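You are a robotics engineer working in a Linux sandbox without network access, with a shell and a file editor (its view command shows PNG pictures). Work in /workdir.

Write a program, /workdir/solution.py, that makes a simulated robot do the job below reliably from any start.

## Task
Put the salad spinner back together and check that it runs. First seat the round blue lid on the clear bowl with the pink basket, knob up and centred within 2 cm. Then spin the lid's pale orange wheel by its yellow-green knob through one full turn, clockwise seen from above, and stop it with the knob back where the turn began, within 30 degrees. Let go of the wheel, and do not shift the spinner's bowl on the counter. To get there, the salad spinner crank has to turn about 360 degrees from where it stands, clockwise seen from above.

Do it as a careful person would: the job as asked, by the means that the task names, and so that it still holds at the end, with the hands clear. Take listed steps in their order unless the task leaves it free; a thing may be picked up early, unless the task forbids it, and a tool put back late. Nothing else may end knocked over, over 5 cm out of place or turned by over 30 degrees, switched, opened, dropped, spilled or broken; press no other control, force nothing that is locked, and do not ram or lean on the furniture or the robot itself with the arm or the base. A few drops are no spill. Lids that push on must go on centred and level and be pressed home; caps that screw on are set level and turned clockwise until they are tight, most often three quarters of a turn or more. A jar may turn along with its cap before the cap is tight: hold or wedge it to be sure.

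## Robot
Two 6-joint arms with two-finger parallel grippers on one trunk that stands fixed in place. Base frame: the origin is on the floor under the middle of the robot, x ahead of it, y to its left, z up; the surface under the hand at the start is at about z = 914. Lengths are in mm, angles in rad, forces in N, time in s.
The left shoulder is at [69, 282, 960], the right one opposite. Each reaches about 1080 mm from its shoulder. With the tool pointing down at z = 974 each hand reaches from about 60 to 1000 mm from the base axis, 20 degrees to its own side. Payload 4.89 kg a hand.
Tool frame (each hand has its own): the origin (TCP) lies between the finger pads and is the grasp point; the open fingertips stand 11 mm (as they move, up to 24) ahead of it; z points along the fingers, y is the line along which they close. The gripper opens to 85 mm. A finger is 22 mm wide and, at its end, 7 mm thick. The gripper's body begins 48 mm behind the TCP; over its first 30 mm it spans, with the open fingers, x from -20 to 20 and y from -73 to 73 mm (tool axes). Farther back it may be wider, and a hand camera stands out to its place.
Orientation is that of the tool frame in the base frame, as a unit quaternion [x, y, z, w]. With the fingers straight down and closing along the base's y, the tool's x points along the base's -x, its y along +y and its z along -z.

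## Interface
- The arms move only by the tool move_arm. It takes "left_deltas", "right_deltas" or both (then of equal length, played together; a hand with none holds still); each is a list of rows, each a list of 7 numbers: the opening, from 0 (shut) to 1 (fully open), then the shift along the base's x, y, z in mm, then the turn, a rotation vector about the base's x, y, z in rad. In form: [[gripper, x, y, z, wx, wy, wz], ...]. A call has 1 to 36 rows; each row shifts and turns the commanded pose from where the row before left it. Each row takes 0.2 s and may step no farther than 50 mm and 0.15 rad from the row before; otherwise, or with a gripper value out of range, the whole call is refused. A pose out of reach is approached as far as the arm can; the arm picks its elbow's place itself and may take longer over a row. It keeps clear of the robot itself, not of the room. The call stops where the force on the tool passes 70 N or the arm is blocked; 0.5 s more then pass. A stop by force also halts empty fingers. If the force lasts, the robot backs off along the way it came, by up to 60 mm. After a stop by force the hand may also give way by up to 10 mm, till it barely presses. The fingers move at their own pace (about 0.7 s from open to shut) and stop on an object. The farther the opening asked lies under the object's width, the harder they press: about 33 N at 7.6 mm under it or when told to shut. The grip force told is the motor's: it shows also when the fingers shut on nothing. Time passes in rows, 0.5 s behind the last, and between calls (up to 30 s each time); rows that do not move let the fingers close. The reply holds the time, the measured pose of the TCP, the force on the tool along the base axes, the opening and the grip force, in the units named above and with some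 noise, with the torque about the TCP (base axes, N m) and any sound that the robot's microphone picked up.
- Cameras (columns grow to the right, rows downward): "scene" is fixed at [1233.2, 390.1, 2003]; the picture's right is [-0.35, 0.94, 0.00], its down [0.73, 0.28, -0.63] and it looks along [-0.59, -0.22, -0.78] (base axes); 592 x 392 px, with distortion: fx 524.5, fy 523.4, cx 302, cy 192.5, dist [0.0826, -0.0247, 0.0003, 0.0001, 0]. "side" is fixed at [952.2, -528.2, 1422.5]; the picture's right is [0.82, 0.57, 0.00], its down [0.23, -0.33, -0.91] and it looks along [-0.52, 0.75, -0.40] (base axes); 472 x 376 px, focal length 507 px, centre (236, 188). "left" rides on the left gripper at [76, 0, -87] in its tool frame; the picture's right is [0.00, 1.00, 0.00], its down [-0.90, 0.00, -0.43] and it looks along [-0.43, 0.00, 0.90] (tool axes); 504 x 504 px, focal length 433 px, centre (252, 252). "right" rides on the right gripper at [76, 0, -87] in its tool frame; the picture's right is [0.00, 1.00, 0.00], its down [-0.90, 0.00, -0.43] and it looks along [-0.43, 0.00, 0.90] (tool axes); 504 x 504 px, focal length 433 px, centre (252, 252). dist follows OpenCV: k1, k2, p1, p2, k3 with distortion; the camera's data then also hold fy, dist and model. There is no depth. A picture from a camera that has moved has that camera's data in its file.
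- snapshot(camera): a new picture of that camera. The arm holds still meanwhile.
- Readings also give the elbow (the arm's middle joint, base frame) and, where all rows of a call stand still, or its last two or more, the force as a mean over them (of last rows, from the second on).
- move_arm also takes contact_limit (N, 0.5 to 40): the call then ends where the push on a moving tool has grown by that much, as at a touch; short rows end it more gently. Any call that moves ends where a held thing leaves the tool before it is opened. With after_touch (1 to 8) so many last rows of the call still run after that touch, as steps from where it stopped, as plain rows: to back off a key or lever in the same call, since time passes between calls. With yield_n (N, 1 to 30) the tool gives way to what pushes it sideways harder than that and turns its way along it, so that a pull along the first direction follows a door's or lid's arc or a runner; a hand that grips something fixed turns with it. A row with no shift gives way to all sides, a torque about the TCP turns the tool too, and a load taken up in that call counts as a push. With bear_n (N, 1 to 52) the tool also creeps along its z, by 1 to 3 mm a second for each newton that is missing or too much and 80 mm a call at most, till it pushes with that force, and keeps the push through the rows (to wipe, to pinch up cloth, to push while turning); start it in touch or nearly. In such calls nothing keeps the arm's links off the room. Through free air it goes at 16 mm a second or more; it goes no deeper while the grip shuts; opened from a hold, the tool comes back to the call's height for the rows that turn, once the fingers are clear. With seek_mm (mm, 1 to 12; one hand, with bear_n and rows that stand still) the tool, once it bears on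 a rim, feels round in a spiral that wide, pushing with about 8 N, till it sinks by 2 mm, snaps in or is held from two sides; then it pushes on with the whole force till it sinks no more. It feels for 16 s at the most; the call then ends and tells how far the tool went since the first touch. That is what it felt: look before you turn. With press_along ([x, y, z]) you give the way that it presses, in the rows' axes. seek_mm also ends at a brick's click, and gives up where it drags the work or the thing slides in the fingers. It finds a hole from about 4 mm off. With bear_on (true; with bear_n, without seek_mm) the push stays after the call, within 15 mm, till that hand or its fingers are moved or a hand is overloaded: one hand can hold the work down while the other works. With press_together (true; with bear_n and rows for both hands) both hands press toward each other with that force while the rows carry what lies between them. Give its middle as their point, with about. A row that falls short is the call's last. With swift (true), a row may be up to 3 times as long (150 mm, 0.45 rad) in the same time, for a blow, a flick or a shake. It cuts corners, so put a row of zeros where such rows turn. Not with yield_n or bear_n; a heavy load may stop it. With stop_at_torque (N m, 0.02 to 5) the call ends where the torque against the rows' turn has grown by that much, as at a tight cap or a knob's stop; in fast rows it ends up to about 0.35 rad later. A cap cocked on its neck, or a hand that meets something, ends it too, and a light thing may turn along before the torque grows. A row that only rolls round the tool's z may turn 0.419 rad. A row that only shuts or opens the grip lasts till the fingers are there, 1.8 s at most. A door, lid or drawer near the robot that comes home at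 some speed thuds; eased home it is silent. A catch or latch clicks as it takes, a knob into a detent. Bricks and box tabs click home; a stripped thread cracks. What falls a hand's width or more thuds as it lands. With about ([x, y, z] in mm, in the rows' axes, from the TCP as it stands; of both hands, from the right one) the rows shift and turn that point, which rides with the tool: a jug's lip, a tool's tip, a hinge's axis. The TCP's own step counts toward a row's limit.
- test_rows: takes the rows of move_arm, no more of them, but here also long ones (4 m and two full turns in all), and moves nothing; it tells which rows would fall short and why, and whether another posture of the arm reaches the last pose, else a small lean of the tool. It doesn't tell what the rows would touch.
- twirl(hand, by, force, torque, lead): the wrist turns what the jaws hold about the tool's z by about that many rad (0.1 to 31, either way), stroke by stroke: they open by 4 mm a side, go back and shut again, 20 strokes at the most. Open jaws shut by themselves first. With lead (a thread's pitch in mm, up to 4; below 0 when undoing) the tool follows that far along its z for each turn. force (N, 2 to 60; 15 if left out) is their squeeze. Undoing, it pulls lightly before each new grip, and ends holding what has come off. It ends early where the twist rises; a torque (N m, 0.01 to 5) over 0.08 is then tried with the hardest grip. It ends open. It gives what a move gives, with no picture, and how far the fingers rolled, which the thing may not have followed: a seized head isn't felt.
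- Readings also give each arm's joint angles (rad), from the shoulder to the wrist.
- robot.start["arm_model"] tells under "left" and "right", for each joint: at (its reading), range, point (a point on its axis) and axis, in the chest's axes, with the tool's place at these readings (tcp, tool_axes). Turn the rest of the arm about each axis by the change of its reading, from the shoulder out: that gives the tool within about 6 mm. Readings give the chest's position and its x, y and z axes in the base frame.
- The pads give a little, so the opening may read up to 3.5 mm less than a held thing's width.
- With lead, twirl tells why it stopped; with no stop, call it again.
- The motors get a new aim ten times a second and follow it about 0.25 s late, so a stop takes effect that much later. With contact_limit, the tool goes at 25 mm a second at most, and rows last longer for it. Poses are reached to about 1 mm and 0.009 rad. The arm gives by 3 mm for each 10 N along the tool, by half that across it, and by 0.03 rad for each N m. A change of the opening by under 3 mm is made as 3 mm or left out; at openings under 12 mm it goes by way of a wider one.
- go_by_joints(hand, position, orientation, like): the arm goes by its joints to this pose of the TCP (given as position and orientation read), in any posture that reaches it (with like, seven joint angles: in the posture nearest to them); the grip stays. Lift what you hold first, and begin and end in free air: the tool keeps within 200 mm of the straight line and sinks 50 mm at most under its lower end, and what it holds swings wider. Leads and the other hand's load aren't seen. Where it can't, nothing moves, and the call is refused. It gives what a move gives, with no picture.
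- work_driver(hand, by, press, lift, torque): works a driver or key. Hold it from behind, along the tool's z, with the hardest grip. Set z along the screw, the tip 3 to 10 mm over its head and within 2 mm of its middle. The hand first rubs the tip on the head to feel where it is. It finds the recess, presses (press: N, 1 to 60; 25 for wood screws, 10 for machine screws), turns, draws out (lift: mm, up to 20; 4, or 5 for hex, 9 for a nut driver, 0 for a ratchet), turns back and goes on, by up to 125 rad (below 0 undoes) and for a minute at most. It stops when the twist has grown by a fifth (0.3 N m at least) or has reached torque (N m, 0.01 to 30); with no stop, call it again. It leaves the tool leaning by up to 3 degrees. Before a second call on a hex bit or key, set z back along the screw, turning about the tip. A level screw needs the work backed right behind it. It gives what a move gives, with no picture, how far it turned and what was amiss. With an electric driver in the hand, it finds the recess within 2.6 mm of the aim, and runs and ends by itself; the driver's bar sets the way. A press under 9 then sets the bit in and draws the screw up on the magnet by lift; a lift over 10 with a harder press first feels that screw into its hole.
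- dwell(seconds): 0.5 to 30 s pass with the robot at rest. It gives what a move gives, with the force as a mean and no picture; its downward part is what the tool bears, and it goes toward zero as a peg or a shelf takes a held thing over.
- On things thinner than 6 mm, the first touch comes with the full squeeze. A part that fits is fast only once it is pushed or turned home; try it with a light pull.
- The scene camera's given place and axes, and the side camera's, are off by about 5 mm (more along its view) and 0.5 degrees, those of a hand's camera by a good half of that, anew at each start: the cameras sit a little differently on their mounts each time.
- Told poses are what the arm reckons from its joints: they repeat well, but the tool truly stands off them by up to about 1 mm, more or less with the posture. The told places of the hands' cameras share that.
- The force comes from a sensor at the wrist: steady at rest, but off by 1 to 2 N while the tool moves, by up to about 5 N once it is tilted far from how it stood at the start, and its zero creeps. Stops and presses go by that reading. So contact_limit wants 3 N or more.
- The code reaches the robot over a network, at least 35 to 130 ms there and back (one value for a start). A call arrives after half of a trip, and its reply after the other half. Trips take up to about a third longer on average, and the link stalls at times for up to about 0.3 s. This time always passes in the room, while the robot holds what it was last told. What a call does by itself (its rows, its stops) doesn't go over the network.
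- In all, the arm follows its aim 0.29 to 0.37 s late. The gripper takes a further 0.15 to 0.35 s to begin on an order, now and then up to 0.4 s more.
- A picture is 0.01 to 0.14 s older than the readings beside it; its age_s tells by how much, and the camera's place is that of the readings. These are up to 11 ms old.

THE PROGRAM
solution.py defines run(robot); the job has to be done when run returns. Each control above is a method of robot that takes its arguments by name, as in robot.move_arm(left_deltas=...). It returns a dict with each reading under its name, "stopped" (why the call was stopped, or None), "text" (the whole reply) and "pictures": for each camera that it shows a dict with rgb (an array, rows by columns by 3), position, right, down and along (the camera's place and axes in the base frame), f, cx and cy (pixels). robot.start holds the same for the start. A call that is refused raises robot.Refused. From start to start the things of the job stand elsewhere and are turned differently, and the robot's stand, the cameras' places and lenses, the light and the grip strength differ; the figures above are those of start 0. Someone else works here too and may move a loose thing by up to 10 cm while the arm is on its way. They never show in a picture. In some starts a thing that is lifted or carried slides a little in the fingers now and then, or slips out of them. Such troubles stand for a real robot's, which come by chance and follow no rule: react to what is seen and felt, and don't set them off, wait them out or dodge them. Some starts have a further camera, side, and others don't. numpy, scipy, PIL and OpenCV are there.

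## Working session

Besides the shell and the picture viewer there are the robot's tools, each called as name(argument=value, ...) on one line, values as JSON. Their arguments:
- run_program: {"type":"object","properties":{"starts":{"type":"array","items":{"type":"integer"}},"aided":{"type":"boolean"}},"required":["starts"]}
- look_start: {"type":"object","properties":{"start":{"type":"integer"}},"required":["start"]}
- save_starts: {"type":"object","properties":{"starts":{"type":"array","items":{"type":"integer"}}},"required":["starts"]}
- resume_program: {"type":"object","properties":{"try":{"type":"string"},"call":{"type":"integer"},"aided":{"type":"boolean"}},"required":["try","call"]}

Start 0 reads:
clock: 0.0
left_position: [465.9, 311.8, 1258.1]
left_orientation: [0.0, 1.0, 0.0, 0.0]
left_force: [0.0, 0.0, 0.0]
left_torque: [0.0, 0.0, 0.0]
left_finger_gap: 85.3
left_finger_force: 0.0
left_joint angles: [-0.065, -0.176, 0.0, 1.431, 1.255, 1.571, -0.065]
left_elbow: [-13.9, 408.0, 1378.2]
right_position: [456.7, -126.6, 1219.0]
right_orientation: [0.0, 1.0, 0.001, 0.0]
right_force: [0.0, 0.0, 0.0]
right_torque: [0.0, 0.0, 0.0]
right_finger_gap: 85.3
right_finger_force: 0.1
right_joint angles: [0.361, -0.023, 0.0, 1.398, 1.375, 1.569, 0.36]
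right_elbow: [47.9, -417.0, 1385.0]
chest position: [-0.0, 0.0, 960.0]
chest axes: [[1.0, 0.0, 0.0], [0.0, 1.0, 0.0], [0.0, 0.0, 1.0]]
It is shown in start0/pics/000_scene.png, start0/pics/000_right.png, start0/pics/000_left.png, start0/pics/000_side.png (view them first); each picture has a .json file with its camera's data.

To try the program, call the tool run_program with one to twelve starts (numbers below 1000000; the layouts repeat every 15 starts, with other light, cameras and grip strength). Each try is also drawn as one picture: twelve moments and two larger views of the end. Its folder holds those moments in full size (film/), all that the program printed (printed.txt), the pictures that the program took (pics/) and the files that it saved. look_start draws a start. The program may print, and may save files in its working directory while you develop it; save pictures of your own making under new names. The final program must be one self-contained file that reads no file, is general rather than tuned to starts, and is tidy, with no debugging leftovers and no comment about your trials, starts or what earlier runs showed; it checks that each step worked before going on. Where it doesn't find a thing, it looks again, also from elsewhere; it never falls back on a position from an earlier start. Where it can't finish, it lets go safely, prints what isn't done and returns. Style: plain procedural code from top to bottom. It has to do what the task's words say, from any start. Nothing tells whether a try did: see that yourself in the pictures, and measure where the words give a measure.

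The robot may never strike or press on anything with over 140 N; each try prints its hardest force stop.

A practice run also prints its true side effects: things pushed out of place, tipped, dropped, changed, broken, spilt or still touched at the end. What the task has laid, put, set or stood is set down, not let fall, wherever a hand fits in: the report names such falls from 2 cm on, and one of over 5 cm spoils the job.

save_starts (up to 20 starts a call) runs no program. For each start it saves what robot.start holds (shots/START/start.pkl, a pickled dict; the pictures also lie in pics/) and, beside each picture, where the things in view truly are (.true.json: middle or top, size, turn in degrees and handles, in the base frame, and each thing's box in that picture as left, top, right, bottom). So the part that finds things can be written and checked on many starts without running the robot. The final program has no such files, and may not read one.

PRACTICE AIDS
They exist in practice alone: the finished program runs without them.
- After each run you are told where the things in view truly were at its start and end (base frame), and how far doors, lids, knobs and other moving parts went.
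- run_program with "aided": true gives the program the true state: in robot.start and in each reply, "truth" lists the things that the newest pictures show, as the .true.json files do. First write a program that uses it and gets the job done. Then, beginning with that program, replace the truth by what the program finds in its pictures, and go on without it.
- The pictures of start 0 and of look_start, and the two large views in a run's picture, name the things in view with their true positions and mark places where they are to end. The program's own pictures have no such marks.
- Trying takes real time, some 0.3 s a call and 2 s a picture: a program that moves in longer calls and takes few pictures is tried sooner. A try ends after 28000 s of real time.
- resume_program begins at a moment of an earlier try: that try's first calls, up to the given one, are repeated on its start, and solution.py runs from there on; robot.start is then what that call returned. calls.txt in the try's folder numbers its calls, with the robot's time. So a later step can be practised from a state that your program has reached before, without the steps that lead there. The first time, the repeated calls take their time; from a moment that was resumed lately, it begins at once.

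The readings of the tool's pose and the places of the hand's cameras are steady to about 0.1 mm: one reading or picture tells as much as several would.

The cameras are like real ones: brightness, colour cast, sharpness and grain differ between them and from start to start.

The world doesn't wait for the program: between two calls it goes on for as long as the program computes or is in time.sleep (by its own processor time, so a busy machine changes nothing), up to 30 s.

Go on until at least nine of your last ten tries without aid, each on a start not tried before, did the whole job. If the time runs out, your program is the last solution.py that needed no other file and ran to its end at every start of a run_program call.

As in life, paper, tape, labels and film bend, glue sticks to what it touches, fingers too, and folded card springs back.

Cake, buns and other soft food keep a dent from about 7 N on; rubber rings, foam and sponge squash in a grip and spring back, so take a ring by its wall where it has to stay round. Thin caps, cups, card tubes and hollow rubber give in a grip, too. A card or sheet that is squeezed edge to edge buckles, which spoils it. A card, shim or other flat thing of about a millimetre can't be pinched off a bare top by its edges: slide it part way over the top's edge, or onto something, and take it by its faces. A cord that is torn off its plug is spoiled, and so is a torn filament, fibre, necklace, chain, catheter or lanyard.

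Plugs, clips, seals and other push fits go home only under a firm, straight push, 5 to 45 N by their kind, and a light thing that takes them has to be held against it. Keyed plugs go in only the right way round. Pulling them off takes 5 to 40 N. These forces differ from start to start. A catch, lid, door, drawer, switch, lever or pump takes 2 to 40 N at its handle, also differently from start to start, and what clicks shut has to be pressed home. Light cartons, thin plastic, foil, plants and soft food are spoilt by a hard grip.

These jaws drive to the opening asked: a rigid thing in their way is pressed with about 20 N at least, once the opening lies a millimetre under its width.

```bash
cd /workdir; ls -laR . | head -50; cat start0/pics/*.json; nproc; python3 -c "import cv2, scipy, numpy; print(cv2.__version__, scipy.__version__, numpy.__version__)"
```

```text
.:
total 16
drwxr-xr-x  4 agent agent 4096 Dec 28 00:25 .
drwxr-xr-x 22 root  root  4096 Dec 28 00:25 ..
drwxr-xr-x  2 agent agent 4096 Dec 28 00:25 pics
drwxr-xr-x  3 agent agent 4096 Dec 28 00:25 start0

./pics:
total 8
drwxr-xr-x 2 agent agent 4096 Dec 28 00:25 .
drwxr-xr-x 4 agent agent 4096 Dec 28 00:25 ..

./start0:
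total 12
drwxr-xr-x 3 agent agent 4096 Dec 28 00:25 .
drwxr-xr-x 4 agent agent 4096 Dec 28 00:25 ..
drwxr-xr-x 2 agent agent 4096 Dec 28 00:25 pics

./start0/pics:
total 1352
drwxr-xr-x 2 agent agent   4096 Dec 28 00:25 .
drwxr-xr-x 3 agent agent   4096 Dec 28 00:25 ..
-rw-r--r-- 1 agent agent    192 Jan  1  1970 000_left.json
-rw-r--r-- 1 agent agent 314023 Jan  1  1970 000_left.png
-rw-r--r-- 1 agent agent    188 Jan  1  1970 000_right.json
-rw-r--r-- 1 agent agent 374758 Jan  1  1970 000_right.png
-rw-r--r-- 1 agent agent    275 Jan  1  1970 000_scene.json
-rw-r--r-- 1 agent agent 352862 Jan  1  1970 000_scene.png
-rw-r--r-- 1 agent agent    196 Jan  1  1970 000_side.json
-rw-r--r-- 1 agent agent 308911 Jan  1  1970 000_side.png
{"position": [389.2, 311.6, 1345.4], "right": [0.0005, 1.0, -0.0], "down": [0.9024, -0.0005, 0.4309], "along": [0.4309, -0.0003, -0.9024], "f": 433.3, "cx": 252.0, "cy": 252.0, "age_s": 0.026}{"position": [381.2, -126.4, 1306.3], "right": [0.0, 1.0, 0.0022], "down": [0.9024, -0.0009, 0.431], "along": [0.431, 0.0019, -0.9024], "f": 433.3, "cx": 252.0, "cy": 252.0, "age_s": 0.02}{"position": [1233.2, 390.1, 2003.0], "right": [-0.3533, 0.9355, 0.0], "down": [0.7293, 0.2754, -0.6263], "along": [-0.5859, -0.2213, -0.7796], "f": 524.5, "cx": 302.0, "cy": 192.5, "fy": 523.4, "dist": [0.0826, -0.0247, 0.0003, 0.0001, 0], "model": "radial", "age_s": 0.026}{"position": [952.2, -528.2, 1422.5], "right": [0.8202, 0.5721, 0.0], "down": [0.2314, -0.3317, -0.9146], "along": [-0.5232, 0.7501, -0.4045], "f": 507.2, "cx": 236.0, "cy": 188.0, "age_s": 0.021}2
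4.12.0 1.16.1 2.3.5
```

View /workdir/start0/pics/000_scene.png

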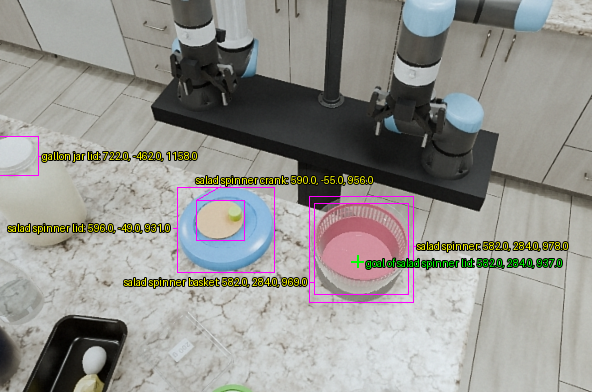

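View /workdir/start0/pics/000_right.png

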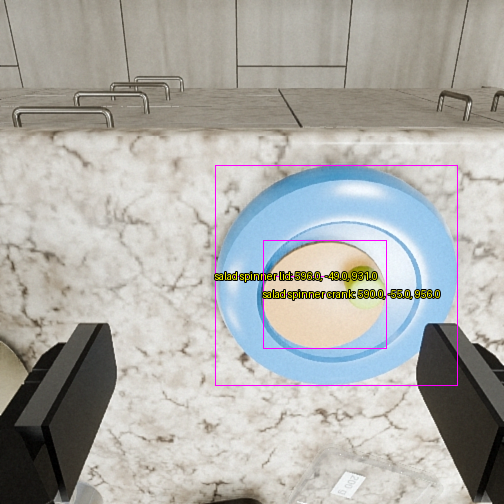

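View /workdir/start0/pics/000_left.png

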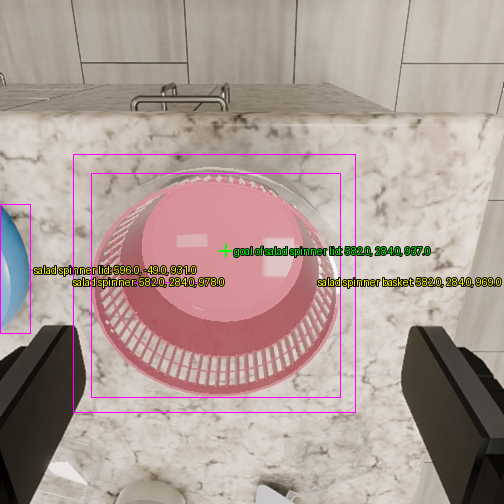

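View /workdir/start0/pics/000_side.png

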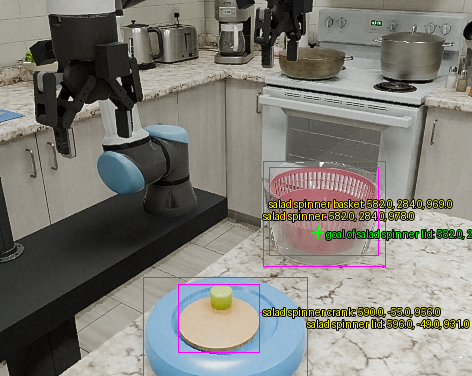

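save_starts(starts=[0,1,2,3,4,5,6,7,8,9,10,11,12,13,14,15,16,17,18,19])

```text
shots/0: start.pkl, pics/000_scene.true.json, pics/000_right.true.json, pics/000_left.true.json, pics/000_side.true.json
shots/1: start.pkl, pics/000_scene.true.json, pics/000_right.true.json, pics/000_left.true.json, pics/000_side.true.json
shots/2: start.pkl, pics/000_scene.true.json, pics/000_right.true.json, pics/000_left.true.json, pics/000_side.true.json
shots/3: start.pkl, pics/000_scene.true.json, pics/000_right.true.json, pics/000_left.true.json, pics/000_side.true.json
shots/4: start.pkl, pics/000_scene.true.json, pics/000_right.true.json, pics/000_left.true.json, pics/000_side.true.json
shots/5: start.pkl, pics/000_scene.true.json, pics/000_right.true.json, pics/000_left.true.json, pics/000_side.true.json
shots/6: start.pkl, pics/000_scene.true.json, pics/000_right.true.json, pics/000_left.true.json, pics/000_side.true.json
shots/7: start.pkl, pics/000_scene.true.json, pics/000_right.true.json, pics/000_left.true.json, pics/000_side.true.json
shots/8: start.pkl, pics/000_scene.true.json, pics/000_right.true.json, pics/000_left.true.json, pics/000_side.true.json
shots/9: start.pkl, pics/000_scene.true.json, pics/000_right.true.json, pics/000_left.true.json, pics/000_side.true.json
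shots/10: start.pkl, pics/000_scene.true.json, pics/000_right.true.json, pics/000_left.true.json, pics/000_side.true.json
shots/11: start.pkl, pics/000_scene.true.json, pics/000_right.true.json, pics/000_left.true.json, pics/000_side.true.json
shots/12: start.pkl, pics/000_scene.true.json, pics/000_right.true.json, pics/000_left.true.json, pics/000_side.true.json
shots/13: start.pkl, pics/000_scene.true.json, pics/000_right.true.json, pics/000_left.true.json, pics/000_side.true.json
shots/14: start.pkl, pics/000_scene.true.json, pics/000_right.true.json, pics/000_left.true.json, pics/000_side.true.json
shots/15: start.pkl, pics/000_scene.true.json, pics/000_right.true.json, pics/000_left.true.json, pics/000_side.true.json
shots/16: start.pkl, pics/000_scene.true.json, pics/000_right.true.json, pics/000_left.true.json, pics/000_side.true.json
shots/17: start.pkl, pics/000_scene.true.json, pics/000_right.true.json, pics/000_left.true.json, pics/000_side.true.json
shots/18: start.pkl, pics/000_scene.true.json, pics/000_right.true.json, pics/000_left.true.json, pics/000_side.true.json
shots/19: start.pkl, pics/000_scene.true.json, pics/000_right.true.json, pics/000_left.true.json, pics/000_side.true.json
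```

```bash
cd /workdir; ls shots/0 shots/0/pics; cat shots/0/pics/*.true.json; python3 -c "
import pickle
s=pickle.load(open('shots/0/start.pkl','rb'))
for k,v in s.items():
    if k=='pictures':
        for c,p in v.items(): print(c,{a:(b if a!='rgb' else b.shape) for a,b in p.items()})
    else: print(k,':',v)
"
```

```text
shots/0:
pics
start.pkl

shots/0/pics:
000_left.json
000_left.png
000_left.true.json
000_right.json
000_right.png
000_right.true.json
000_scene.json
000_scene.png
000_scene.true.json
000_side.json
000_side.png
000_side.true.json
{"time_s": 0.0, "things": [{"name": "salad spinner lid", "centre": [596.0, -49.0, 931.0], "size": [236.0, 236.0, 34.0], "yaw": 121.0, "tilt": 0, "foot_top_z": [914.0, 948.0], "handles": [[538.0, 47.0, 933.0]], "box": [0, 204, 30, 333]}, {"name": "salad spinner", "centre": [582.0, 284.0, 978.0], "size": [226.0, 226.0, 128.0], "yaw": -81.0, "tilt": 0, "foot_top_z": [914.0, 1042.0], "box": [73, 154, 355, 412]}, {"name": "salad spinner crank", "centre": [590.0, -55.0, 956.0], "handles": [[576.0, -31.0, 970.0]], "moves": "turns", "axis": [0.0, 0.0, -1.0], "pivot": [595.0, -63.0, 950.0], "now": 0.0, "shut_open": [0.0, 360.0]}, {"name": "salad spinner basket", "centre": [582.0, 284.0, 969.0], "moves": "turns", "axis": [0.0, 0.0, 1.0], "pivot": [582.0, 284.0, 914.0], "now": -0.0, "shut_open": [0.0, 360.0], "box": [91, 173, 340, 397]}, {"name": "gallon jar lid", "centre": [722.0, -462.0, 1158.0], "size": [94.0, 90.0, 23.0], "yaw": 0.0, "tilt": 0, "foot_top_z": [1146.0, 1169.0]}]}{"time_s": 0.0, "things": [{"name": "salad spinner lid", "centre": [596.0, -49.0, 931.0], "size": [236.0, 236.0, 34.0], "yaw": 121.0, "tilt": 0, "foot_top_z": [914.0, 948.0], "handles": [[538.0, 47.0, 933.0]], "box": [215, 165, 457, 385]}, {"name": "salad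 spinner", "centre": [582.0, 284.0, 978.0], "size": [226.0, 226.0, 128.0], "yaw": -81.0, "tilt": 0, "foot_top_z": [914.0, 1042.0]}, {"name": "salad spinner crank", "centre": [590.0, -55.0, 956.0], "handles": [[576.0, -31.0, 970.0]], "moves": "turns", "axis": [0.0, 0.0, -1.0], "pivot": [595.0, -63.0, 950.0], "now": 0.0, "shut_open": [0.0, 360.0], "box": [263, 240, 386, 348]}, {"name": "salad spinner basket", "centre": [582.0, 284.0, 969.0], "moves": "turns", "axis": [0.0, 0.0, 1.0], "pivot": [582.0, 284.0, 914.0], "now": -0.0, "shut_open": [0.0, 360.0]}, {"name": "gallon jar lid", "centre": [722.0, -462.0, 1158.0], "size": [94.0, 90.0, 23.0], "yaw": 0.0, "tilt": 0, "foot_top_z": [1146.0, 1169.0]}]}{"time_s": 0.0, "things": [{"name": "salad spinner lid", "centre": [596.0, -49.0, 931.0], "size": [236.0, 236.0, 34.0], "yaw": 121.0, "tilt": 0, "foot_top_z": [914.0, 948.0], "handles": [[538.0, 47.0, 933.0]], "box": [177, 187, 274, 272]}, {"name": "salad spinner", "centre": [582.0, 284.0, 978.0], "size": [226.0, 226.0, 128.0], "yaw": -81.0, "tilt": 0, "foot_top_z": [914.0, 1042.0], "box": [309, 196, 413, 302]}, {"name": "salad spinner crank", "centre": [590.0, -55.0, 956.0], "handles": [[576.0, -31.0, 970.0]], "moves": "turns", "axis": [0.0, 0.0, -1.0], "pivot": [595.0, -63.0, 950.0], "now": 0.0, "shut_open": [0.0, 360.0], "box": [196, 200, 244, 240]}, {"name": "salad spinner basket", "centre": [582.0, 284.0, 969.0], "moves": "turns", "axis": [0.0, 0.0, 1.0], "pivot": [582.0, 284.0, 914.0], "now": -0.0, "shut_open": [0.0, 360.0], "box": [314, 203, 408, 294]}, {"name": "gallon jar lid", "centre": [722.0, -462.0, 1158.0], "size": [94.0, 90.0, 23.0], "yaw": 0.0, "tilt": 0, "foot_top_z": [1146.0, 1169.0], "box": [-5, 136, 38, 175]}]}{"time_s": 0.0, "things": [{"name": "salad spinner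 lid", "centre": [596.0, -49.0, 931.0], "size": [236.0, 236.0, 34.0], "yaw": 121.0, "tilt": 0, "foot_top_z": [914.0, 948.0], "handles": [[538.0, 47.0, 933.0]], "box": [143, 277, 307, 376]}, {"name": "salad spinner", "centre": [582.0, 284.0, 978.0], "size": [226.0, 226.0, 128.0], "yaw": -81.0, "tilt": 0, "foot_top_z": [914.0, 1042.0], "box": [263, 161, 385, 266]}, {"name": "salad spinner crank", "centre": [590.0, -55.0, 956.0], "handles": [[576.0, -31.0, 970.0]], "moves": "turns", "axis": [0.0, 0.0, -1.0], "pivot": [595.0, -63.0, 950.0], "now": 0.0, "shut_open": [0.0, 360.0], "box": [178, 284, 259, 352]}, {"name": "salad spinner basket", "centre": [582.0, 284.0, 969.0], "moves": "turns", "axis": [0.0, 0.0, 1.0], "pivot": [582.0, 284.0, 914.0], "now": -0.0, "shut_open": [0.0, 360.0], "box": [269, 167, 378, 255]}, {"name": "gallon jar lid", "centre": [722.0, -462.0, 1158.0], "size": [94.0, 90.0, 23.0], "yaw": 0.0, "tilt": 0, "foot_top_z": [1146.0, 1169.0]}]}stopped : None
text : clock: 0.0
left_position: [465.9, 311.8, 1258.1]
left_orientation: [0.0, 1.0, 0.0, 0.0]
left_force: [0.0, 0.0, 0.0]
left_torque: [0.0, 0.0, 0.0]
left_finger_gap: 85.3
left_finger_force: 0.0
left_joint angles: [-0.065, -0.176, 0.0, 1.431, 1.255, 1.571, -0.065]
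left_elbow: [-13.9, 408.0, 1378.2]
right_position: [456.7, -126.6, 1219.0]
right_orientation: [0.0, 1.0, 0.001, 0.0]
right_force: [0.0, 0.0, 0.0]
right_torque: [0.0, 0.0, 0.0]
right_finger_gap: 85.3
right_finger_force: 0.1
right_joint angles: [0.361, -0.023, 0.0, 1.398, 1.375, 1.569, 0.36]
right_elbow: [47.9, -417.0, 1385.0]
chest position: [-0.0, 0.0, 960.0]
chest axes: [[1.0, 0.0, 0.0], [0.0, 1.0, 0.0], [0.0, 0.0, 1.0]]
clock : 0.0
left_position : [465.9, 311.8, 1258.1]
left_orientation : [0.0, 1.0, 0.0, 0.0]
left_force : [0.0, 0.0, 0.0]
left_torque : [0.0, 0.0, 0.0]
left_finger_gap : 85.3
left_finger_force : 0.0
left_joint angles : [-0.065, -0.176, 0.0, 1.431, 1.255, 1.571, -0.065]
left_elbow : [-13.9, 408.0, 1378.2]
right_position : [456.7, -126.6, 1219.0]
right_orientation : [0.0, 1.0, 0.001, 0.0]
right_force : [0.0, 0.0, 0.0]
right_torque : [0.0, 0.0, 0.0]
right_finger_gap : 85.3
right_finger_force : 0.1
right_joint angles : [0.361, -0.023, 0.0, 1.398, 1.375, 1.569, 0.36]
right_elbow : [47.9, -417.0, 1385.0]
chest position : [-0.0, 0.0, 960.0]
chest axes : [[1.0, 0.0, 0.0], [0.0, 1.0, 0.0], [0.0, 0.0, 1.0]]
scene {'position': array([1233.2,  390.1, 2003. ]), 'right': array([-0.3533,  0.9355,  0.    ]), 'down': array([ 0.7293,  0.2754, -0.6263]), 'along': array([-0.5859, -0.2213, -0.7796]), 'f': 524.5, 'cx': 302.0, 'cy': 192.5, 'fy': 523.4, 'dist': array([ 0.0826, -0.0247,  0.0003,  0.0001,  0.    ]), 'model': 'radial', 'age_s': 0.026, 'rgb': (392, 592, 3)}
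right {'position': array([ 381.2, -126.4, 1306.3]), 'right': array([0.    , 1.    , 0.0022]), 'down': array([ 9.024e-01, -9.000e-04,  4.310e-01]), 'along': array([ 0.431 ,  0.0019, -0.9024]), 'f': 433.3, 'cx': 252.0, 'cy': 252.0, 'age_s': 0.02, 'rgb': (504, 504, 3)}
left {'position': array([ 389.2,  311.6, 1345.4]), 'right': array([ 5.e-04,  1.e+00, -0.e+00]), 'down': array([ 9.024e-01, -5.000e-04,  4.309e-01]), 'along': array([ 4.309e-01, -3.000e-04, -9.024e-01]), 'f': 433.3, 'cx': 252.0, 'cy': 252.0, 'age_s': 0.026, 'rgb': (504, 504, 3)}
side {'position': array([ 952.2, -528.2, 1422.5]), 'right': array([0.8202, 0.5721, 0.    ]), 'down': array([ 0.2314, -0.3317, -0.9146]), 'along': array([-0.5232,  0.7501, -0.4045]), 'f': 507.2, 'cx': 236.0, 'cy': 188.0, 'age_s': 0.021, 'rgb': (376, 472, 3)}
arm_model : {'left': {'at': [-0.06458, -0.17645, 0.0, 1.43117, 1.25507, 1.5701, -0.06458], 'range': [[-2.96706, 2.96706], [-1.65806, 1.95477], [0.0, 0.0], [0.03491, 2.86234], [-1.15192, 4.76475], [-2.96706, 2.96706], [-3.05433, 3.05433]], 'point': [[60.0, 420.0, 0.0], [68.9, 282.3, 0.0], [68.9, 282.3, 0.0], [-14.0, 408.2, 418.4], [357.8, 432.2, 540.2], [366.0, 305.5, 540.2], [465.8, 311.9, 440.3]], 'axis': [[0.0, 0.0, -1.0], [-0.0645, 0.9979, 0.0], [0.0, 0.0, 0.0], [-0.0645, 0.9979, 0.0], [0.0645, -0.9979, 0.0], [0.9979, 0.0645, 0.0003], [-0.0003, 0.0007, 1.0]], 'slides': [False, False, False, False, False, False, False], 'tcp': [465.9, 311.8, 298.2], 'tool_axes': [[-1.0, 0.0001, -0.0003], [0.0001, 1.0, -0.0007], [0.0003, -0.0007, -1.0]]}, 'right': {'at': [0.36076, -0.02304, 0.0, 1.39853, 1.37602, 1.56957, 0.36024], 'range': [[-2.96706, 2.96706], [-1.65806, 1.95477], [0.0, 0.0], [0.03491, 2.86234], [-1.15192, 4.76475], [-2.96706, 2.96706], [-3.05433, 3.05433]], 'point': [[60.0, -420.0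, 0.0], [11.3, -290.9, 0.0], [11.3, -290.9, 0.0], [48.4, -416.9, 424.9], [408.1, -281.2, 501.0], [363.3, -162.4, 501.0], [456.9, -126.9, 401.1]], 'axis': [[0.0, 0.0, 1.0], [-0.3529, 0.9356, 0.0], [0.0, 0.0, 0.0], [-0.3529, 0.9356, 0.0], [0.3529, -0.9356, 0.0], [-0.9356, -0.3529, -0.0007], [0.0002, 0.0014, -1.0]], 'slides': [False, False, False, False, False, False, False], 'tcp': [456.9, -126.7, 259.0], 'tool_axes': [[-1.0, -0.0004, -0.0002], [-0.0004, 1.0, 0.0014], [0.0002, 0.0014, -1.0]]}}
```

```bash
cd /workdir; mkdir -p dev; cat > dev/list.py <<'E'
import pickle, json, glob, sys, numpy as np
for i in map(int, sys.argv[1:]):
    s=pickle.load(open(f'shots/{i}/start.pkl','rb'))
    T={}
    for f in glob.glob(f'shots/{i}/pics/*.true.json'):
        for t in json.load(open(f))['things']: T.setdefault(t['name'],t)
    print(i, list(s['pictures']), 'L',s['left_position'],'R',s['right_position'],'chest',s['chest position'], 'scene', s['pictures']['scene']['position'], s['pictures']['scene']['rgb'].shape)
    for n,t in T.items():
        print('    ',n,{k:v for k,v in t.items() if k in('centre','size','yaw','foot_top_z','pivot','handles','tilt')})
E
python3 dev/list.py $(seq 0 19)
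cat > dev/mont.py <<'E'
import sys, cv2, numpy as np
def mont(ims, cols, size):
    out=[]
    for im in ims:
        s=min(size[0]/im.shape[1], size[1]/im.shape[0])
        r=cv2.resize(im,None,fx=s,fy=s,interpolation=cv2.INTER_AREA if s<1 else cv2.INTER_CUBIC)
        c=np.zeros((size[1],size[0],3),np.uint8); c[:r.shape[0],:r.shape[1]]=r[:size[1],:size[0]]; out.append(c)
    while len(out)%cols: out.append(np.zeros_like(out[0]))
    return np.vstack([np.hstack(out[i:i+cols]) for i in range(0,len(out),cols)])
if __name__=='__main__':
    o,cols,w,h=sys.argv[1],int(sys.argv[2]),int(sys.argv[3]),int(sys.argv[4])
    ims=[]
    for f in sys.argv[5:]:
        im=cv2.imread(f); cv2.putText(im,f[-28:],(4,14),0,0.45,(0,0,255),1); ims.append(im)
    cv2.imwrite(o,mont(ims,cols,(w,h)))
E
python3 dev/mont.py dev/m_scene.png 4 500 340 $(for i in $(seq 0 15); do echo shots/$i/pics/000_scene.png; done)
```

```text
0 ['scene', 'right', 'left', 'side'] L [465.9, 311.8, 1258.1] R [456.7, -126.6, 1219.0] chest [-0.0, 0.0, 960.0] scene [1233.2  390.1 2003. ] (392, 592, 3)
     salad spinner lid {'centre': [596.0, -49.0, 931.0], 'size': [236.0, 236.0, 34.0], 'yaw': 121.0, 'tilt': 0, 'foot_top_z': [914.0, 948.0], 'handles': [[538.0, 47.0, 933.0]]}
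     salad spinner {'centre': [582.0, 284.0, 978.0], 'size': [226.0, 226.0, 128.0], 'yaw': -81.0, 'tilt': 0, 'foot_top_z': [914.0, 1042.0]}
     salad spinner crank {'centre': [590.0, -55.0, 956.0], 'handles': [[576.0, -31.0, 970.0]], 'pivot': [595.0, -63.0, 950.0]}
     salad spinner basket {'centre': [582.0, 284.0, 969.0], 'pivot': [582.0, 284.0, 914.0]}
     gallon jar lid {'centre': [722.0, -462.0, 1158.0], 'size': [94.0, 90.0, 23.0], 'yaw': 0.0, 'tilt': 0, 'foot_top_z': [1146.0, 1169.0]}
1 ['scene', 'right', 'left', 'side'] L [469.2, 68.0, 1170.3] R [433.7, -355.1, 1218.8] chest [0.2, 0.1, 959.9] scene [1007.5  304.7 1781.4] (392, 592, 3)
     salad spinner lid {'centre': [618.0, -191.0, 931.0], 'size': [236.0, 236.0, 34.0], 'yaw': -97.0, 'tilt': 0, 'foot_top_z': [914.0, 948.0], 'handles': [[605.0, -302.0, 933.0]]}
     salad spinner {'centre': [577.0, 227.0, 978.0], 'size': [226.0, 226.0, 128.0], 'yaw': 69.0, 'tilt': 0, 'foot_top_z': [914.0, 1042.0]}
     salad spinner crank {'centre': [626.0, -189.0, 956.0], 'handles': [[623.0, -218.0, 970.0]], 'pivot': [627.0, -180.0, 950.0]}
     salad spinner basket {'centre': [577.0, 227.0, 969.0], 'pivot': [577.0, 227.0, 914.0]}
     gallon jar lid {'centre': [722.0, -512.0, 1158.0], 'size': [94.0, 90.0, 23.0], 'yaw': 0.0, 'tilt': 0, 'foot_top_z': [1146.0, 1169.0]}
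     gallon jar {'centre': [722.0, -512.0, 1039.0], 'size': [162.0, 162.0, 250.0], 'yaw': 0.0, 'tilt': 0, 'foot_top_z': [914.0, 1164.0]}
     oil drawer {'centre': [626.0, 175.0, 768.0], 'handles': [[448.0, 175.0, 790.0]]}
2 ['scene', 'right', 'left', 'side'] L [526.2, 193.4, 1202.2] R [401.2, -252.4, 1293.6] chest [0.1, 0.0, 959.9] scene [1054.1 -580.4 1527.8] (392, 592, 3)
     salad spinner lid {'centre': [685.0, -149.0, 931.0], 'size': [236.0, 236.0, 34.0], 'yaw': -7.0, 'tilt': 0, 'foot_top_z': [914.0, 948.0], 'handles': [[796.0, -162.0, 933.0]]}
     salad spinner {'centre': [721.0, 195.0, 978.0], 'size': [226.0, 226.0, 128.0], 'yaw': 168.0, 'tilt': 0, 'foot_top_z': [914.0, 1042.0]}
     salad spinner crank {'centre': [683.0, -141.0, 956.0], 'handles': [[712.0, -144.0, 970.0]], 'pivot': [674.0, -140.0, 950.0]}
     salad spinner basket {'centre': [721.0, 195.0, 969.0], 'pivot': [721.0, 195.0, 914.0]}
3 ['scene', 'right', 'left', 'side'] L [376.1, 95.8, 1287.0] R [456.9, -324.1, 1262.1] chest [0.2, 0.1, 960.0] scene [ 893.8 -597.  1710.9] (392, 592, 3)
     salad spinner lid {'centre': [688.0, -137.0, 931.0], 'size': [236.0, 236.0, 34.0], 'yaw': -167.0, 'tilt': 0, 'foot_top_z': [914.0, 948.0], 'handles': [[579.0, -163.0, 933.0]]}
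     salad spinner {'centre': [777.0, 142.0, 978.0], 'size': [226.0, 226.0, 128.0], 'yaw': 1.0, 'tilt': 0, 'foot_top_z': [914.0, 1042.0]}
     salad spinner crank {'centre': [692.0, -144.0, 956.0], 'handles': [[665.0, -151.0, 970.0]], 'pivot': [702.0, -142.0, 950.0]}
4 ['scene', 'right', 'left', 'side'] L [381.3, 73.1, 1224.8] R [460.2, -319.7, 1213.4] chest [-0.0, 0.0, 959.9] scene [1252.9  513.6 1662.6] (392, 592, 3)
     salad spinner lid {'centre': [712.0, -158.0, 931.0], 'size': [236.0, 236.0, 34.0], 'yaw': -116.0, 'tilt': 0, 'foot_top_z': [914.0, 948.0], 'handles': [[663.0, -259.0, 933.0]]}
     salad spinner {'centre': [786.0, 361.0, 978.0], 'size': [226.0, 226.0, 128.0], 'yaw': -180.0, 'tilt': 0, 'foot_top_z': [914.0, 1042.0]}
     salad spinner crank {'centre': [720.0, -159.0, 956.0], 'handles': [[708.0, -185.0, 970.0]], 'pivot': [724.0, -151.0, 950.0]}
     gallon jar lid {'centre': [822.0, -462.0, 1158.0], 'size': [94.0, 90.0, 23.0], 'yaw': 0.0, 'tilt': 0, 'foot_top_z': [1146.0, 1169.0]}
     gallon jar {'centre': [822.0, -462.0, 1039.0], 'size': [162.0, 162.0, 250.0], 'yaw': 0.0, 'tilt': 0, 'foot_top_z': [914.0, 1164.0]}
5 ['scene', 'right', 'left', 'side'] L [455.8, 131.4, 1201.8] R [419.8, -221.4, 1282.1] chest [0.2, 0.0, 960.1] scene [ 872.8  799.1 1637. ] (392, 592, 3)
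     salad spinner lid {'centre': [703.0, -112.0, 931.0], 'size': [236.0, 236.0, 34.0], 'yaw': -17.0, 'tilt': 0, 'foot_top_z': [914.0, 948.0], 'handles': [[810.0, -145.0, 933.0]]}
     salad spinner {'centre': [730.0, 319.0, 978.0], 'size': [226.0, 226.0, 128.0], 'yaw': -126.0, 'tilt': 0, 'foot_top_z': [914.0, 1042.0]}
     salad spinner crank {'centre': [703.0, -104.0, 956.0], 'handles': [[730.0, -112.0, 970.0]], 'pivot': [694.0, -101.0, 950.0]}
     salad spinner basket {'centre': [730.0, 319.0, 969.0], 'pivot': [730.0, 319.0, 914.0]}
6 ['scene', 'right', 'left', 'side'] L [448.1, 155.1, 1231.5] R [436.7, -184.7, 1251.0] chest [0.1, 0.1, 960.0] scene [ 995.3 -516.5 1659.7] (392, 592, 3)
     salad spinner lid {'centre': [660.0, -201.0, 931.0], 'size': [236.0, 236.0, 34.0], 'yaw': 75.0, 'tilt': 0, 'foot_top_z': [914.0, 948.0], 'handles': [[688.0, -93.0, 933.0]]}
     salad spinner {'centre': [646.0, 121.0, 978.0], 'size': [226.0, 226.0, 128.0], 'yaw': -120.0, 'tilt': 0, 'foot_top_z': [914.0, 1042.0]}
     salad spinner crank {'centre': [652.0, -202.0, 956.0], 'handles': [[659.0, -174.0, 970.0]], 'pivot': [649.0, -211.0, 950.0]}
     salad spinner basket {'centre': [646.0, 121.0, 969.0], 'pivot': [646.0, 121.0, 914.0]}
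7 ['scene', 'right', 'left', 'side'] L [457.4, 127.0, 1215.8] R [429.0, -201.5, 1245.2] chest [-0.1, -0.0, 960.0] scene [1029.3  398.8 1689.3] (392, 592, 3)
     salad spinner lid {'centre': [622.0, -161.0, 931.0], 'size': [236.0, 236.0, 34.0], 'yaw': -21.0, 'tilt': 0, 'foot_top_z': [914.0, 948.0], 'handles': [[726.0, -202.0, 933.0]]}
     salad spinner {'centre': [578.0, 193.0, 978.0], 'size': [226.0, 226.0, 128.0], 'yaw': 54.0, 'tilt': 0, 'foot_top_z': [914.0, 1042.0]}
     salad spinner crank {'centre': [622.0, -153.0, 956.0], 'handles': [[649.0, -163.0, 970.0]], 'pivot': [614.0, -149.0, 950.0]}
     salad spinner basket {'centre': [578.0, 193.0, 969.0], 'pivot': [578.0, 193.0, 914.0]}
     gallon jar lid {'centre': [722.0, -512.0, 1158.0], 'size': [94.0, 90.0, 23.0], 'yaw': 0.0, 'tilt': 0, 'foot_top_z': [1146.0, 1169.0]}
8 ['scene', 'right', 'left', 'side'] L [373.4, 104.3, 1260.3] R [483.0, -349.2, 1265.0] chest [0.0, -0.0, 960.0] scene [ 872.5  480.7 1803.2] (392, 592, 3)
     salad spinner lid {'centre': [633.0, -172.0, 931.0], 'size': [236.0, 236.0, 34.0], 'yaw': -22.0, 'tilt': 0, 'foot_top_z': [914.0, 948.0], 'handles': [[737.0, -215.0, 933.0]]}
     salad spinner {'centre': [663.0, 234.0, 978.0], 'size': [226.0, 226.0, 128.0], 'yaw': -17.0, 'tilt': 0, 'foot_top_z': [914.0, 1042.0]}
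     salad spinner crank {'centre': [634.0, -164.0, 956.0], 'handles': [[660.0, -175.0, 970.0]], 'pivot': [625.0, -160.0, 950.0]}
     gallon jar lid {'centre': [772.0, -462.0, 1158.0], 'size': [94.0, 90.0, 23.0], 'yaw': 0.0, 'tilt': 0, 'foot_top_z': [1146.0, 1169.0]}
     gallon jar {'centre': [772.0, -462.0, 1039.0], 'size': [162.0, 162.0, 250.0], 'yaw': 0.0, 'tilt': 0, 'foot_top_z': [914.0, 1164.0]}
     salad spinner basket {'centre': [663.0, 234.0, 969.0], 'pivot': [663.0, 234.0, 914.0]}
9 ['scene', 'right', 'left', 'side'] L [381.0, 71.1, 1259.6] R [432.2, -356.9, 1228.2] chest [0.2, 0.1, 959.9] scene [ 734.4  645.  1666.1] (392, 592, 3)
     salad spinner lid {'centre': [672.0, -273.0, 931.0], 'size': [236.0, 236.0, 34.0], 'yaw': -86.0, 'tilt': 0, 'foot_top_z': [914.0, 948.0], 'handles': [[680.0, -385.0, 933.0]]}
     salad spinner {'centre': [673.0, 213.0, 978.0], 'size': [226.0, 226.0, 128.0], 'yaw': 172.0, 'tilt': 0, 'foot_top_z': [914.0, 1042.0]}
     salad spinner crank {'centre': [680.0, -270.0, 956.0], 'handles': [[682.0, -298.0, 970.0]], 'pivot': [679.0, -260.0, 950.0]}
     salad spinner basket {'centre': [673.0, 213.0, 969.0], 'pivot': [673.0, 213.0, 914.0]}
     gallon jar lid {'centre': [822.0, -562.0, 1158.0], 'size': [94.0, 90.0, 23.0], 'yaw': 0.0, 'tilt': 0, 'foot_top_z': [1146.0, 1169.0]}
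10 ['scene', 'right', 'left', 'side'] L [383.9, 55.2, 1241.6] R [399.8, -254.2, 1282.7] chest [-0.0, -0.2, 960.0] scene [ 781.9 -670.6 1741.1] (392, 592, 3)
     salad spinner lid {'centre': [573.0, -269.0, 931.0], 'size': [236.0, 236.0, 34.0], 'yaw': 165.0, 'tilt': 0, 'foot_top_z': [914.0, 948.0], 'handles': [[465.0, -239.0, 933.0]]}
     salad spinner {'centre': [655.0, 325.0, 978.0], 'size': [226.0, 226.0, 128.0], 'yaw': -87.0, 'tilt': 0, 'foot_top_z': [914.0, 1042.0]}
     salad spinner crank {'centre': [573.0, -277.0, 956.0], 'handles': [[546.0, -270.0, 970.0]], 'pivot': [582.0, -280.0, 950.0]}
     gallon jar lid {'centre': [722.0, -512.0, 1158.0], 'size': [94.0, 90.0, 23.0], 'yaw': 0.0, 'tilt': 0, 'foot_top_z': [1146.0, 1169.0]}
11 ['scene', 'right', 'left', 'side'] L [379.2, 83.1, 1221.3] R [491.8, -268.9, 1235.8] chest [-0.1, -0.0, 960.0] scene [ 581.7  652.4 1641.1] (392, 592, 3)
     salad spinner lid {'centre': [708.0, -149.0, 931.0], 'size': [236.0, 236.0, 34.0], 'yaw': -165.0, 'tilt': 0, 'foot_top_z': [914.0, 948.0], 'handles': [[600.0, -178.0, 933.0]]}
     salad spinner {'centre': [704.0, 173.0, 978.0], 'size': [226.0, 226.0, 128.0], 'yaw': -5.0, 'tilt': 0, 'foot_top_z': [914.0, 1042.0]}
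     salad spinner crank {'centre': [713.0, -156.0, 956.0], 'handles': [[685.0, -163.0, 970.0]], 'pivot': [722.0, -154.0, 950.0]}
     gallon jar lid {'centre': [772.0, -512.0, 1158.0], 'size': [94.0, 90.0, 23.0], 'yaw': 0.0, 'tilt': 0, 'foot_top_z': [1146.0, 1169.0]}
     salad spinner basket {'centre': [704.0, 173.0, 969.0], 'pivot': [704.0, 173.0, 914.0]}
     gallon jar {'centre': [772.0, -512.0, 1039.0], 'size': [162.0, 162.0, 250.0], 'yaw': 0.0, 'tilt': 0, 'foot_top_z': [914.0, 1164.0]}
12 ['scene', 'right', 'left', 'side'] L [383.1, 60.7, 1234.2] R [433.1, -355.7, 1291.5] chest [0.1, -0.0, 960.1] scene [1200.2  -57.7 1696.2] (392, 592, 3)
     salad spinner lid {'centre': [664.0, -276.0, 931.0], 'size': [236.0, 236.0, 34.0], 'yaw': 122.0, 'tilt': 0, 'foot_top_z': [914.0, 948.0], 'handles': [[605.0, -181.0, 933.0]]}
     salad spinner {'centre': [717.0, 58.0, 978.0], 'size': [226.0, 226.0, 128.0], 'yaw': -178.0, 'tilt': 0, 'foot_top_z': [914.0, 1042.0]}
     salad spinner crank {'centre': [659.0, -282.0, 956.0], 'handles': [[644.0, -258.0, 970.0]], 'pivot': [663.0, -290.0, 950.0]}
     salad spinner basket {'centre': [717.0, 58.0, 969.0], 'pivot': [717.0, 58.0, 914.0]}
13 ['scene', 'right', 'left', 'side'] L [379.2, 82.9, 1231.8] R [411.8, -234.8, 1285.0] chest [0.1, 0.2, 960.1] scene [ 468.9  717.2 1589.6] (392, 592, 3)
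     salad spinner lid {'centre': [758.0, -154.0, 931.0], 'size': [236.0, 236.0, 34.0], 'yaw': -112.0, 'tilt': 0, 'foot_top_z': [914.0, 948.0], 'handles': [[716.0, -258.0, 933.0]]}
     salad spinner {'centre': [737.0, 180.0, 978.0], 'size': [226.0, 226.0, 128.0], 'yaw': -143.0, 'tilt': 0, 'foot_top_z': [914.0, 1042.0]}
     salad spinner crank {'centre': [766.0, -155.0, 956.0], 'handles': [[756.0, -181.0, 970.0]], 'pivot': [770.0, -146.0, 950.0]}
14 ['scene', 'right', 'left', 'side'] L [375.7, 97.2, 1289.3] R [428.4, -202.6, 1258.1] chest [-0.0, 0.1, 960.1] scene [1110.7  693.2 1996. ] (392, 592, 3)
     salad spinner lid {'centre': [653.0, -121.0, 931.0], 'size': [236.0, 236.0, 34.0], 'yaw': -53.0, 'tilt': 0, 'foot_top_z': [914.0, 948.0], 'handles': [[720.0, -211.0, 933.0]]}
     salad spinner {'centre': [613.0, 252.0, 978.0], 'size': [226.0, 226.0, 128.0], 'yaw': 35.0, 'tilt': 0, 'foot_top_z': [914.0, 1042.0]}
     salad spinner crank {'centre': [658.0, -114.0, 956.0], 'handles': [[675.0, -137.0, 970.0]], 'pivot': [652.0, -107.0, 950.0]}
     salad spinner basket {'centre': [613.0, 252.0, 969.0], 'pivot': [613.0, 252.0, 914.0]}
     gallon jar lid {'centre': [772.0, -462.0, 1158.0], 'size': [94.0, 90.0, 23.0], 'yaw': 0.0, 'tilt': 0, 'foot_top_z': [1146.0, 1169.0]}
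15 ['scene', 'right', 'left', 'side'] L [405.0, 246.9, 1268.3] R [449.9, -151.0, 1209.5] chest [-0.0, 0.1, 960.1] scene [1350.   150.9 1943.5] (392, 592, 3)
     salad spinner lid {'centre': [596.0, -49.0, 931.0], 'size': [236.0, 236.0, 34.0], 'yaw': 121.0, 'tilt': 0, 'foot_top_z': [914.0, 948.0], 'handles': [[538.0, 47.0, 933.0]]}
     salad spinner {'centre': [582.0, 284.0, 978.0], 'size': [226.0, 226.0, 128.0], 'yaw': -81.0, 'tilt': 0, 'foot_top_z': [914.0, 1042.0]}
     salad spinner crank {'centre': [590.0, -55.0, 956.0], 'handles': [[576.0, -31.0, 970.0]], 'pivot': [595.0, -63.0, 950.0]}
     salad spinner basket {'centre': [582.0, 284.0, 969.0], 'pivot': [582.0, 284.0, 914.0]}
     gallon jar lid {'centre': [722.0, -462.0, 1158.0], 'size': [94.0, 90.0, 23.0], 'yaw': 0.0, 'tilt': 0, 'foot_top_z': [1146.0, 1169.0]}
16 ['scene', 'right', 'left', 'side'] L [386.4, 38.8, 1212.3] R [360.0, -308.2, 1300.4] chest [0.0, 0.2, 960.0] scene [1335.1  -11.7 2032.1] (392, 592, 3)
     salad spinner lid {'centre': [618.0, -191.0, 931.0], 'size': [236.0, 236.0, 34.0], 'yaw': -97.0, 'tilt': 0, 'foot_top_z': [914.0, 948.0], 'handles': [[605.0, -302.0, 933.0]]}
     salad spinner {'centre': [577.0, 227.0, 978.0], 'size': [226.0, 226.0, 128.0], 'yaw': 69.0, 'tilt': 0, 'foot_top_z': [914.0, 1042.0]}
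     salad spinner crank {'centre': [626.0, -189.0, 956.0], 'handles': [[623.0, -218.0, 970.0]], 'pivot': [627.0, -180.0, 950.0]}
     salad spinner basket {'centre': [577.0, 227.0, 969.0], 'pivot': [577.0, 227.0, 914.0]}
     gallon jar lid {'centre': [722.0, -512.0, 1158.0], 'size': [94.0, 90.0, 23.0], 'yaw': 0.0, 'tilt': 0, 'foot_top_z': [1146.0, 1169.0]}
17 ['scene', 'right', 'left', 'side'] L [369.0, 120.1, 1297.6] R [474.2, -299.2, 1211.1] chest [-0.0, -0.0, 960.2] scene [ 714.2 -476.6 1805.2] (392, 592, 3)
     salad spinner lid {'centre': [685.0, -149.0, 931.0], 'size': [236.0, 236.0, 34.0], 'yaw': -7.0, 'tilt': 0, 'foot_top_z': [914.0, 948.0], 'handles': [[796.0, -162.0, 933.0]]}
     salad spinner {'centre': [721.0, 195.0, 978.0], 'size': [226.0, 226.0, 128.0], 'yaw': 168.0, 'tilt': 0, 'foot_top_z': [914.0, 1042.0]}
     salad spinner crank {'centre': [683.0, -141.0, 956.0], 'handles': [[712.0, -144.0, 970.0]], 'pivot': [674.0, -140.0, 950.0]}
18 ['scene', 'right', 'left', 'side'] L [375.9, 95.7, 1232.2] R [491.0, -270.4, 1204.0] chest [-0.0, -0.2, 960.0] scene [1196.  -279.8 1664.5] (392, 592, 3)
     salad spinner lid {'centre': [688.0, -137.0, 931.0], 'size': [236.0, 236.0, 34.0], 'yaw': -167.0, 'tilt': 0, 'foot_top_z': [914.0, 948.0], 'handles': [[579.0, -163.0, 933.0]]}
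     salad spinner {'centre': [777.0, 142.0, 978.0], 'size': [226.0, 226.0, 128.0], 'yaw': 1.0, 'tilt': 0, 'foot_top_z': [914.0, 1042.0]}
     salad spinner crank {'centre': [692.0, -144.0, 956.0], 'handles': [[665.0, -151.0, 970.0]], 'pivot': [702.0, -142.0, 950.0]}
19 ['scene', 'right', 'left', 'side'] L [460.9, 110.7, 1223.3] R [466.4, -311.0, 1270.8] chest [-0.1, -0.0, 960.1] scene [1205.5  170.6 1848.7] (392, 592, 3)
     salad spinner lid {'centre': [712.0, -158.0, 931.0], 'size': [236.0, 236.0, 34.0], 'yaw': -116.0, 'tilt': 0, 'foot_top_z': [914.0, 948.0], 'handles': [[663.0, -259.0, 933.0]]}
     salad spinner {'centre': [786.0, 361.0, 978.0], 'size': [226.0, 226.0, 128.0], 'yaw': -180.0, 'tilt': 0, 'foot_top_z': [914.0, 1042.0]}
     salad spinner crank {'centre': [720.0, -159.0, 956.0], 'handles': [[708.0, -185.0, 970.0]], 'pivot': [724.0, -151.0, 950.0]}
     gallon jar lid {'centre': [822.0, -462.0, 1158.0], 'size': [94.0, 90.0, 23.0], 'yaw': 0.0, 'tilt': 0, 'foot_top_z': [1146.0, 1169.0]}
```

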